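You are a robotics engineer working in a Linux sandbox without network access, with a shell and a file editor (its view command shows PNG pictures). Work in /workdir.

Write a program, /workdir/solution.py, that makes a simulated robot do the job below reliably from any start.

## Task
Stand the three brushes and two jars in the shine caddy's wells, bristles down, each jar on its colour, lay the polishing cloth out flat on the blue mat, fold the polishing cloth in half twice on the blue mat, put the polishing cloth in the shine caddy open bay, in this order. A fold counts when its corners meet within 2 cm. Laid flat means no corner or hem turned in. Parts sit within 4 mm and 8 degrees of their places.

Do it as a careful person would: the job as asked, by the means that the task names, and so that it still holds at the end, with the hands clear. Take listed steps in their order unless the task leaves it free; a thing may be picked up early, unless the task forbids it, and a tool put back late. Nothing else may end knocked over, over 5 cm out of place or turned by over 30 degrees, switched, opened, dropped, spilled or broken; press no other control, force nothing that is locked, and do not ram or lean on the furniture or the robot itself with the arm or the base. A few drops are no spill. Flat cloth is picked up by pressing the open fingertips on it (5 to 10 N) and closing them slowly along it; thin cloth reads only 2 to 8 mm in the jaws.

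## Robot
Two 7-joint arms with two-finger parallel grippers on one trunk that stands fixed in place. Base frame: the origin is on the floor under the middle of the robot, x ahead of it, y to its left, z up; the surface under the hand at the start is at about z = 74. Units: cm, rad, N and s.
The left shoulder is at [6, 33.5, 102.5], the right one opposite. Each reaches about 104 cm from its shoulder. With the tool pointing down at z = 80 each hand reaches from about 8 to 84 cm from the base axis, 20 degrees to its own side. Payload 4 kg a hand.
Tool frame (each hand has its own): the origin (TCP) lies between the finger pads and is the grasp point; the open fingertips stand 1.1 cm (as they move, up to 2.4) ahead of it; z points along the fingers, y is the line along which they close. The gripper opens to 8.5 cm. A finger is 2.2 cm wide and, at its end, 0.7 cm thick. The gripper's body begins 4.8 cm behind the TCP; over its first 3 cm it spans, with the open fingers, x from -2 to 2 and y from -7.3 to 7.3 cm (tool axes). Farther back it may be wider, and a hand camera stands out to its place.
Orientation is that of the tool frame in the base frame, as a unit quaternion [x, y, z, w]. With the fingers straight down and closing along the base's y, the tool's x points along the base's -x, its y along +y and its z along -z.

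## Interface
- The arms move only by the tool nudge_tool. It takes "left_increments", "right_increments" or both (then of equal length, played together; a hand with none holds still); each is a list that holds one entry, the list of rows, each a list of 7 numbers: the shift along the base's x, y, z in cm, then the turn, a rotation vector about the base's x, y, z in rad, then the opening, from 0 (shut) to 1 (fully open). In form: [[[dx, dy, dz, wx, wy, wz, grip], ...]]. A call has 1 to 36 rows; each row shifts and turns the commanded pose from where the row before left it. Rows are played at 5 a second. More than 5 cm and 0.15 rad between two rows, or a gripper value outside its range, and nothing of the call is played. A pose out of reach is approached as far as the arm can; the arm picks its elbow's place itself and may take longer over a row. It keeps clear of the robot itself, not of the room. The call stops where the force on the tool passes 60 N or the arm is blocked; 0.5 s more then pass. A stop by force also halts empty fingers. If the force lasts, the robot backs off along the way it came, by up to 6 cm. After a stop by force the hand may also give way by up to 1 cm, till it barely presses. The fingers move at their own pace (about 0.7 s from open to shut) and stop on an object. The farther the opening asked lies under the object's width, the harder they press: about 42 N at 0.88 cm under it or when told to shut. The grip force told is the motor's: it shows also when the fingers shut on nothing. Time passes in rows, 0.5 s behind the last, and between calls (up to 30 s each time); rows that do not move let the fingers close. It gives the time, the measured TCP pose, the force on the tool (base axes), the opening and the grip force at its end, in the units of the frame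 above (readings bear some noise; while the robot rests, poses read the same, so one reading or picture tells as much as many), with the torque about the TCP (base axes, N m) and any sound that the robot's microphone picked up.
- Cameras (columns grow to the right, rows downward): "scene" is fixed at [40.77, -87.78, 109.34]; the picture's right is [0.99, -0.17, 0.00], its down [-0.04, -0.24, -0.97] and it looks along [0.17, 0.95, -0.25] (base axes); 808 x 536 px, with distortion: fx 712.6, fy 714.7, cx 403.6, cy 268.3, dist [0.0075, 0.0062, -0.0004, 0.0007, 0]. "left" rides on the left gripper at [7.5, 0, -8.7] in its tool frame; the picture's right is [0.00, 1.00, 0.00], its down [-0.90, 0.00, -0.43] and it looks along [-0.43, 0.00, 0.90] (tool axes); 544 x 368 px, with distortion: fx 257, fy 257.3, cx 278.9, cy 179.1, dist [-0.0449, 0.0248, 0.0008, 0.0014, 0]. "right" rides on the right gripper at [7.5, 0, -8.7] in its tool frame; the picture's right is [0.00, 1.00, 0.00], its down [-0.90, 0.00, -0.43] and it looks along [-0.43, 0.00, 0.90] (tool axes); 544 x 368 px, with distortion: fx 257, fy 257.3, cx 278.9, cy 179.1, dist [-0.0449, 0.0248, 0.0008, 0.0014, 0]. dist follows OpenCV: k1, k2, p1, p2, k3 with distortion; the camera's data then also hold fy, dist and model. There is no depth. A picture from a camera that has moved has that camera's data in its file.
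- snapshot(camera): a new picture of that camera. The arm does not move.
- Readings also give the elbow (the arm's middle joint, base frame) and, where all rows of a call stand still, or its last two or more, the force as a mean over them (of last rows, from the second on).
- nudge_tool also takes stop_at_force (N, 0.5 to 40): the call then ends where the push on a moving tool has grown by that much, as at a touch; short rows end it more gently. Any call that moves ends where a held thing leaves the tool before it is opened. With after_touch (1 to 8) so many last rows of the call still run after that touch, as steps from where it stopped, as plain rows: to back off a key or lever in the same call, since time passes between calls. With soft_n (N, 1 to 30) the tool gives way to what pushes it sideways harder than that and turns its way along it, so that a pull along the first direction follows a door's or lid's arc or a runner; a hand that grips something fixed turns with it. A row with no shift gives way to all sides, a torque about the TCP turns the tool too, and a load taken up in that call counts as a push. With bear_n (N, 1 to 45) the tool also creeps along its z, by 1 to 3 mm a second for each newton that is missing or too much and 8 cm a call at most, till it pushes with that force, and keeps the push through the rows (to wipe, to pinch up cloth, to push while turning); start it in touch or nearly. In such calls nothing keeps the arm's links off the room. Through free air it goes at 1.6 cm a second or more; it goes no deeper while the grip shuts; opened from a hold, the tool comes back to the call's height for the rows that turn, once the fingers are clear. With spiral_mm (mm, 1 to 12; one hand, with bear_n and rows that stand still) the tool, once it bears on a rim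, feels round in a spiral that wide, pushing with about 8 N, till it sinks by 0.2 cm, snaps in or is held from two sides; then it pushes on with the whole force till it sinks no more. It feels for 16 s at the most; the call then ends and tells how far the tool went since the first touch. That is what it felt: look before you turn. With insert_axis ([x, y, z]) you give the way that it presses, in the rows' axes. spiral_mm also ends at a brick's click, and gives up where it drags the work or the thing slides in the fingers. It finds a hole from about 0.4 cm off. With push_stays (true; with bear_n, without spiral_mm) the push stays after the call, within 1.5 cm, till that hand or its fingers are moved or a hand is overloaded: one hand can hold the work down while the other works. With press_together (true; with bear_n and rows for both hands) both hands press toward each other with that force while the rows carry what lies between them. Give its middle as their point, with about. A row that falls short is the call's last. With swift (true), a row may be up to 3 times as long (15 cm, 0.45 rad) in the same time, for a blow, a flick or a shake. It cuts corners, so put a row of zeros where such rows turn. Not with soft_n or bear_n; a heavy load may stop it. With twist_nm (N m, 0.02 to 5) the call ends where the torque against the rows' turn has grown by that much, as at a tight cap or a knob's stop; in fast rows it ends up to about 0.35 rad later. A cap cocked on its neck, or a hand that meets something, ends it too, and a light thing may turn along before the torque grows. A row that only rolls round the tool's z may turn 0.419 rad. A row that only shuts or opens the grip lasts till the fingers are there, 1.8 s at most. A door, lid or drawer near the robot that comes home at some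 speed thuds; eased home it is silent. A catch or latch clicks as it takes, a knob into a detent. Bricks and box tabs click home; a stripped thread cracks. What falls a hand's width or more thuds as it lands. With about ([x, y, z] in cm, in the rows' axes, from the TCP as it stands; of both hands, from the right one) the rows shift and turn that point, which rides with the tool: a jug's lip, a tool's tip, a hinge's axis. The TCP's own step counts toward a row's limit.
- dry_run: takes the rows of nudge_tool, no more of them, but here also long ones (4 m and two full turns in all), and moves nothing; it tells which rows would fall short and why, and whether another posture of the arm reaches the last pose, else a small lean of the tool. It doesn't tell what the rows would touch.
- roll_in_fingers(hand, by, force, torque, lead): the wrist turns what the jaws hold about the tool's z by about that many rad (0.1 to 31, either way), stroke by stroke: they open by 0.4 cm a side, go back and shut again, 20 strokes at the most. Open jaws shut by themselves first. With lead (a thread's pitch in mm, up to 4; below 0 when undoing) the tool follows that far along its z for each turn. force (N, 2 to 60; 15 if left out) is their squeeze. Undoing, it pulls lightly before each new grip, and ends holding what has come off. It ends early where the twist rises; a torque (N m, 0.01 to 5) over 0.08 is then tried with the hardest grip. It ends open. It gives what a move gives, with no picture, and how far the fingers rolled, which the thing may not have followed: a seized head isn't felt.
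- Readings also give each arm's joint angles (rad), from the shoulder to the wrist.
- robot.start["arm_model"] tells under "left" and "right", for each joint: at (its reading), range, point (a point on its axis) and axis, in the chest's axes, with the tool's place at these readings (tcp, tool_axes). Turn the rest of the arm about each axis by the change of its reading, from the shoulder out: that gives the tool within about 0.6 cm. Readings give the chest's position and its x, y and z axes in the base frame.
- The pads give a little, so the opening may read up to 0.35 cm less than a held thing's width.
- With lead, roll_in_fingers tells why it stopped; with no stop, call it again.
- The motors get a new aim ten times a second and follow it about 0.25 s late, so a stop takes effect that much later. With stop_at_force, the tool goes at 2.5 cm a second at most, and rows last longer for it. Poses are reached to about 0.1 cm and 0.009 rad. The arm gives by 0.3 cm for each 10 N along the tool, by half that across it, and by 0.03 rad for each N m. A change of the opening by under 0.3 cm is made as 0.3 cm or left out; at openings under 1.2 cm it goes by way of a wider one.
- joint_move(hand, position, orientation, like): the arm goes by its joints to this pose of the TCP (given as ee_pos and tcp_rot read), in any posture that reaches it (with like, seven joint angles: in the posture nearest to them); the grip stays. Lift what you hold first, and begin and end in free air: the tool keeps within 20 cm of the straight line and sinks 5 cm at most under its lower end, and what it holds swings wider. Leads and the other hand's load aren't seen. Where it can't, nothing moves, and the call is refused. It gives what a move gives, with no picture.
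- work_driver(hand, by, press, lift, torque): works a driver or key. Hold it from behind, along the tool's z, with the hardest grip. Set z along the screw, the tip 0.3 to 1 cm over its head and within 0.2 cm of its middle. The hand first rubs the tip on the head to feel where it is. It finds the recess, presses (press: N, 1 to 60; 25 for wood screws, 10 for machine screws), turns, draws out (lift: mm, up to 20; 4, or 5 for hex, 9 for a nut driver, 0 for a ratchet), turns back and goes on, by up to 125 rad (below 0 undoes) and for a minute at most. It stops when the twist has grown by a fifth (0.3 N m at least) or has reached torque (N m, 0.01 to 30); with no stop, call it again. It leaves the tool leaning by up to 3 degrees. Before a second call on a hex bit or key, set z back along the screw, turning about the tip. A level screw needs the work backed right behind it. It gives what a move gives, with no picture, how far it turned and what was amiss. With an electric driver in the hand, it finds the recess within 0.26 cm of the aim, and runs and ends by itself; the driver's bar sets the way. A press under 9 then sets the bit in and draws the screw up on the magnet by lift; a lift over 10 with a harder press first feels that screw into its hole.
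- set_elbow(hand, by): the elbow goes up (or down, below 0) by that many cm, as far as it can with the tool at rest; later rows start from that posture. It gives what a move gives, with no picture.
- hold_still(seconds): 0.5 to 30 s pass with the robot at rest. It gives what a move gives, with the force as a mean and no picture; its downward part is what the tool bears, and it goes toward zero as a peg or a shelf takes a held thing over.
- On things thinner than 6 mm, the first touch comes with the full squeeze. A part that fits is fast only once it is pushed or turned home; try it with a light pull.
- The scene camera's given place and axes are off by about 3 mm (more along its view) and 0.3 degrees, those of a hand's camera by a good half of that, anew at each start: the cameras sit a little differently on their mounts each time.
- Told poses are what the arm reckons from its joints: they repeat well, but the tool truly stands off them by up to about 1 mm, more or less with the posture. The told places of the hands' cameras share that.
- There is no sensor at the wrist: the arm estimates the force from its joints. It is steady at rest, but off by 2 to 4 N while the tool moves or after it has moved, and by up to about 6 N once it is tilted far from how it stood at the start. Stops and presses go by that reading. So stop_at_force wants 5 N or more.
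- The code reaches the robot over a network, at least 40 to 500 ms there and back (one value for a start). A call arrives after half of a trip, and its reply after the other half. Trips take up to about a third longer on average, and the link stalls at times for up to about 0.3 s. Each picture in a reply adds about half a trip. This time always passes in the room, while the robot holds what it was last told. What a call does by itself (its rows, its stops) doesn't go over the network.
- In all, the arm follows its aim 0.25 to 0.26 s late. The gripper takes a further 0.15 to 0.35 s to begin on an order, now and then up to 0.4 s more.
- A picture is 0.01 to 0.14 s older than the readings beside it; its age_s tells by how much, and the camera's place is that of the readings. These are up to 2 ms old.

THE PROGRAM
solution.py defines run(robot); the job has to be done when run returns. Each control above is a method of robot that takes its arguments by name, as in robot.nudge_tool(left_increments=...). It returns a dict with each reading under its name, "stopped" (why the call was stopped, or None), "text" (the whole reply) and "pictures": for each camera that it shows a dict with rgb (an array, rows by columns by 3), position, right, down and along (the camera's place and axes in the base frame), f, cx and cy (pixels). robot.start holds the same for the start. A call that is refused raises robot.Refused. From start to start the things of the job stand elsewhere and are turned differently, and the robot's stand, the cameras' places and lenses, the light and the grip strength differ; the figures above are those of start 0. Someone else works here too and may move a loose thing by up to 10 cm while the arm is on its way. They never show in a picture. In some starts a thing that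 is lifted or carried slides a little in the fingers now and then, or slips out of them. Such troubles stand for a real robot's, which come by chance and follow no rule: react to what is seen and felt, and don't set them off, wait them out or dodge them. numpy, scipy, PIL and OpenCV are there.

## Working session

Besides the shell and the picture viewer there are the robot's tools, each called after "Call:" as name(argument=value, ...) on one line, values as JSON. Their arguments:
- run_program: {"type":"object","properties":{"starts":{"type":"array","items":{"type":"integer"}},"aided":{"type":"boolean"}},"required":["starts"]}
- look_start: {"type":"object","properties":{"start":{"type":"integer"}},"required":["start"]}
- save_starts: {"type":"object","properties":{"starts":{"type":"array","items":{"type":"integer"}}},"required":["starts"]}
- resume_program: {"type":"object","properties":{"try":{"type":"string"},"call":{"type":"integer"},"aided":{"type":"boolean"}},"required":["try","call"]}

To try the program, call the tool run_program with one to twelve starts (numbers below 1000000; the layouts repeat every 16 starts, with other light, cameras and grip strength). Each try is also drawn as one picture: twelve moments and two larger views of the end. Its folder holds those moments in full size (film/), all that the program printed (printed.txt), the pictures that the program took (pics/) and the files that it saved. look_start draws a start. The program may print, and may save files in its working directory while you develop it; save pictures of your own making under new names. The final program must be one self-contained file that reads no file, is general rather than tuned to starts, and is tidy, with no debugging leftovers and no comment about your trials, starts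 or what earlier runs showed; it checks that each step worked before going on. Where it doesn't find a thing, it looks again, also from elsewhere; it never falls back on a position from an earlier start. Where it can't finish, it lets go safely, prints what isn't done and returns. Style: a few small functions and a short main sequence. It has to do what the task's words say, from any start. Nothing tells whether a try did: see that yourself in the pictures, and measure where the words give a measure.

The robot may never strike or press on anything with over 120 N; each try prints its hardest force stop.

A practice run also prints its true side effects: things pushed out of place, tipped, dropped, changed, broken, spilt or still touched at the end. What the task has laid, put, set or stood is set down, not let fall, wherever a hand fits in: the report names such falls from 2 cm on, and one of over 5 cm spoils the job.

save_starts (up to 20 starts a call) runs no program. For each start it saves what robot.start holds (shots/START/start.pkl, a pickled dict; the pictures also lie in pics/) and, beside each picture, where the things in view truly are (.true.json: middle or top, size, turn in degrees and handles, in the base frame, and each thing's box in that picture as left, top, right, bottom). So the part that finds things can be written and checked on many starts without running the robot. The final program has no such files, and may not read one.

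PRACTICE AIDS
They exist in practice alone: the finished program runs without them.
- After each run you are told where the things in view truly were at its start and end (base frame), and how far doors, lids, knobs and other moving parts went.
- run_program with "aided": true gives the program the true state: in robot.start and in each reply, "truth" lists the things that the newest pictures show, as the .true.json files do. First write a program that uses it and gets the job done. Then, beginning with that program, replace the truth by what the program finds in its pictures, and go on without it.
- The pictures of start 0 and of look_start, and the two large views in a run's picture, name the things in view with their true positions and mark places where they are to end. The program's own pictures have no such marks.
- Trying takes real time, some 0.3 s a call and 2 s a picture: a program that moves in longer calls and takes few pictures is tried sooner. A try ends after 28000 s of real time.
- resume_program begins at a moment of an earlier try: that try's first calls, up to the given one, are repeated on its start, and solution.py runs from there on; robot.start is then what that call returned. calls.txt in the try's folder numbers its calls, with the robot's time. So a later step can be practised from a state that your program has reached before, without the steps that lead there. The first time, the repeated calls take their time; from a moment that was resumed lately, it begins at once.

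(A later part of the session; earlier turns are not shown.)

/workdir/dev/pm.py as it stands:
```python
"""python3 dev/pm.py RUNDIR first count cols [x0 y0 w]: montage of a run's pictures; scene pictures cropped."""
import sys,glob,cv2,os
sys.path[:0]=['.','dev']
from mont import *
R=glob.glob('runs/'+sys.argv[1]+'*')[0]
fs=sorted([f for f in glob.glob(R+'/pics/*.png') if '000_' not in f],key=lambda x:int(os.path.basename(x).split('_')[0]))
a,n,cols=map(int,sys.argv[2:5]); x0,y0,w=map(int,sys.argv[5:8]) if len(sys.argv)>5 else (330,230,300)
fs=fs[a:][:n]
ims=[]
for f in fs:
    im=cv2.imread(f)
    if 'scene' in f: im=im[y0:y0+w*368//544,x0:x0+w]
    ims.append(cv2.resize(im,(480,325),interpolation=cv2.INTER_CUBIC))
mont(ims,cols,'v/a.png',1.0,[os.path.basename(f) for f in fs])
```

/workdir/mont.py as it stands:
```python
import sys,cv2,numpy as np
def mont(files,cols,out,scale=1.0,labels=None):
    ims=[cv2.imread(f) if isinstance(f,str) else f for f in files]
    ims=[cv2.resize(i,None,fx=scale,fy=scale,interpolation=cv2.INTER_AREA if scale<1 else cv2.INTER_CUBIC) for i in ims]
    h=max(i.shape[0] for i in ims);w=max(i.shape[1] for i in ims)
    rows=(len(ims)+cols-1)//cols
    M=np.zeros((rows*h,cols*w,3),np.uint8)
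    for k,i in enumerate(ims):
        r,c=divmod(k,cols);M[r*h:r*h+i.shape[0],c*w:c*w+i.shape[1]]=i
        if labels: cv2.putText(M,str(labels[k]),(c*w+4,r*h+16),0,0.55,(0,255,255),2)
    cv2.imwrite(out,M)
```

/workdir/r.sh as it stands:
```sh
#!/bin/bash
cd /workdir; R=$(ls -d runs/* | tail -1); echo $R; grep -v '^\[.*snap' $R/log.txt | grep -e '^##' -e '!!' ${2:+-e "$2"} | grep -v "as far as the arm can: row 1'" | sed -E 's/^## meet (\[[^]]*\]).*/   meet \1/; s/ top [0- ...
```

Call:
resume_program(try="054_start8", call=79, aided=true)

```text
start 8: the program ran to its end; ended at 321 s after 112 calls; force stops 0; side effects: none; picture: runs/060_start8/film.png
truly, at the start (base frame, cm): black cream jar middle [65.2, -23.6, 76.9], turned 0.0 degrees; brown cream jar middle [57.4, -23.6, 76.9], turned 0.0 degrees; dauber brush middle [71.8, -23.3, 78.7], turned -90.0 degrees; dauber brush middle [71.8, -31.3, 78.7], turned -90.0 degrees; shine brush middle [61.2, -31.3, 76.8], turned 0.0 degrees; polishing cloth middle [79.1, 1.2, 75.9], its own corners [[70.7, 7.0, 74.2], [70.1, -1.2, 74.4], [86.1, 0.7, 74.2], [85.0, 12.5, 74.4]], 33% lying open; blue mat top [70.8, 3.0, 74.1], turned -90.0 degrees; shine caddy open bay top [64.3, -27.3, 74.8], turned 0.0 degrees; navy cream jar middle [57.3, 26.3, 76.1], turned -90.0 degrees; spacer middle [55.8, -46.8, 75.7], turned -90.0 degrees; thumb nut middle [55.8, -41.2, 74.7], turned -90.0 degrees; spacer middle [62.0, -46.8, 75.7], turned -90.0 degrees; thumb nut middle [62.0, -41.2, 74.7], turned -90.0 degrees; suede brush middle [68.3, 26.3, 76.0], turned -2.0 degrees; sole brush middle [56.3, -56.5, 76.0], turned -88.0 degrees; spacer middle [68.2, -46.8, 75.7], turned -90.0 degrees
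truly, at the end (base frame, cm): black cream jar middle [65.2, -23.6, 76.9], turned 0.0 degrees; brown cream jar middle [57.4, -23.6, 76.9], turned 0.0 degrees; dauber brush middle [71.8, -23.3, 78.7], turned -90.0 degrees; dauber brush middle [71.8, -31.3, 78.7], turned -90.0 degrees; shine brush middle [61.2, -31.3, 76.8], turned 0.0 degrees; polishing cloth middle [65.0, 0.7, 74.7], its own corners [[71.8, 7.3, 74.8], [72.1, 7.7, 74.6], [74.7, -1.3, 74.2], [75.3, -0.7, 75.1]], 29% lying open; blue mat top [70.8, 3.0, 74.1], turned -90.0 degrees; shine caddy open bay top [64.3, -27.3, 74.8], turned 0.0 degrees; thumb nut middle [55.8, -41.2, 74.7], turned -90.0 degrees; thumb nut middle [62.0, -41.2, 74.7], turned -90.0 degrees; spacer middle [55.8, -46.8, 75.7], turned -90.0 degrees; spacer middle [62.0, -46.8, 75.7], turned -90.0 degrees; thumb nut middle [68.2, -41.2, 74.7], turned -90.0 degrees; shine caddy middle [71.0, -27.3, 75.4], turned 0.0 degrees; spacer middle [68.2, -46.8, 75.7], turned -90.0 degrees; navy cream jar middle [57.3, 26.3, 76.1], turned -90.0 degrees
truly, parts that move: brown carton right bottom flap turns from 90 (shut) to 0 (open) degrees: -0 at the start, -0 to -0 on the way, -0 at the end; brown carton back bottom flap turns from 90 (shut) to 0 (open) degrees: 0 at the start, 0 to 0 on the way, 0 at the end; brown carton back wall turns from 90 (shut) to 0 (open) degrees: 178 at the start, 178 to 178 on the way, 178 at the end; brown carton right top flap turns from 90 (shut) to 0 (open) degrees: -0 at the start, -0 to -0 on the way, -0 at the end; brown carton right wall turns from 90 (shut) to 0 (open) degrees: 2 at the start, 2 to 2 on the way, 2 at the end
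```

```bash
cd /workdir && ./r.sh 60 touch | grep -v -e '## look' -e STEP; python3 dev/pm.py 060 7 24 4 360 230 260
```

```text
runs/060_start8
## mat [70.9  2.7] 20.6
## jaws [1.6300000000000008, -1.3500000000000005]
## jaws [1.2600000000000005, -1.810000000000001]
## meet start [[87.3, 14.9, 74.5], [55.5, 15.8, 74.2], [55.0, -8.9, 74.9], [86.2, -8.0, 75.9]] open 0.95
## box start [71.2  3.4] [32.2 25.2 31.9 25.2] [0.9 0.9 0.2 0.9] [25.4 32.5] 796
   touch 0.02
## w r 0.24
   touch 0.34
## w l 0.16
## meet hang1 21=3.2 30=2.6 [[85.3, 12.3, 76.2], [53.9, 11.9, 78.6], [53.6, 11.6, 75.4], [85.4, 9.9, 77.3]] open 0.13
## meet f1 21=2.0 30=1.0 [[85.7, 7.6, 74.9], [54.0, 6.9, 74.4], [53.8, 8.9, 74.8], [86.4, 8.1, 74.3]] open 0.51
## box f1 [70.1  2.5] [32.6 13.7 32.6 12.1] [0.6 0.6 0.  0.1] [13.7 32.9] 422
## hems [2.7  1.1  0.45]
## meet hems 21=2.0 30=1.0 [[85.7, 7.6, 74.9], [54.0, 6.9, 74.4], [53.8, 8.9, 74.8], [86.4, 8.1, 74.3]] open 0.51
   touch 0.34
## hems [1.55 0.8  0.45]
## meet hems 21=1.1 30=1.1 [[85.7, 7.5, 74.9], [54.3, 9.0, 74.6], [54.0, 10.0, 74.8], [86.4, 8.1, 74.3]] open 0.51
   touch 0.34
## hems [1.4  0.7  0.55]
## meet hems 21=1.0 30=1.2 [[85.7, 7.3, 74.9], [54.5, 10.1, 74.7], [54.2, 11.0, 74.8], [86.4, 8.0, 74.3]] open 0.51
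   touch 0.36
## hems [1.42 0.7  0.55]
## meet hems 21=0.9 30=1.2 [[85.7, 7.1, 74.9], [54.7, 11.0, 74.7], [54.4, 11.9, 74.7], [86.5, 7.7, 74.3]] open 0.52
   touch 0.34
   touch 0.4
## w l 0.24
   touch -0.11
## w r 0.32
## meet took2 21=2.5 30=1.1 [[84.9, 6.9, 74.6], [56.6, 11.5, 74.3], [54.5, 10.2, 74.8], [85.9, 6.5, 74.4]] open 0.47
## meet hang2 10=1.4 32=1.9 [[75.8, 7.5, 77.4], [74.5, 8.0, 77.1], [71.5, 0.8, 74.2], [73.2, -0.1, 74.2]] open 0.1
## meet f2 10=0.9 20=7.1 21=7.8 30=7.8 32=2.9 [[71.7, 7.8, 74.9], [71.2, 8.5, 74.5], [71.3, 0.7, 74.2], [74.2, 0.4, 74.4]] open 0.29
## box f2 [64.6  1.4] [15.9 12.5 20.7 17.2] [0.2 0.4 0.1 3.9] [15.6 19.7] 247
## hand left [0.45 0.  ]
   touch 0.41
## w l 0.24
## hand right [0.3 0. ]
   touch 0.13
## w r 0.32
## meet took3 10=0.5 20=7.2 21=7.7 30=7.9 32=2.8 [[71.2, 7.9, 74.7], [71.2, 8.4, 74.6], [71.2, 0.7, 74.2], [73.9, 0.5, 74.8]] open 0.25
## meet hang2 10=1.0 32=1.6 [[76.0, 6.6, 77.9], [76.7, 7.3, 77.6], [74.4, -1.3, 74.7], [76.0, -1.2, 74.4]] open 0.08
## meet f3 10=0.5 32=1.2 [[71.8, 7.3, 74.8], [72.1, 7.7, 74.6], [74.7, -1.3, 74.2], [75.3, -0.7, 75.1]] open 0.29
## box f3 [65.3  1.2] [20.6 12.9 17.7 15.8] [4.1 1.  0.1 1.4] [15.7 20.6] 245
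```

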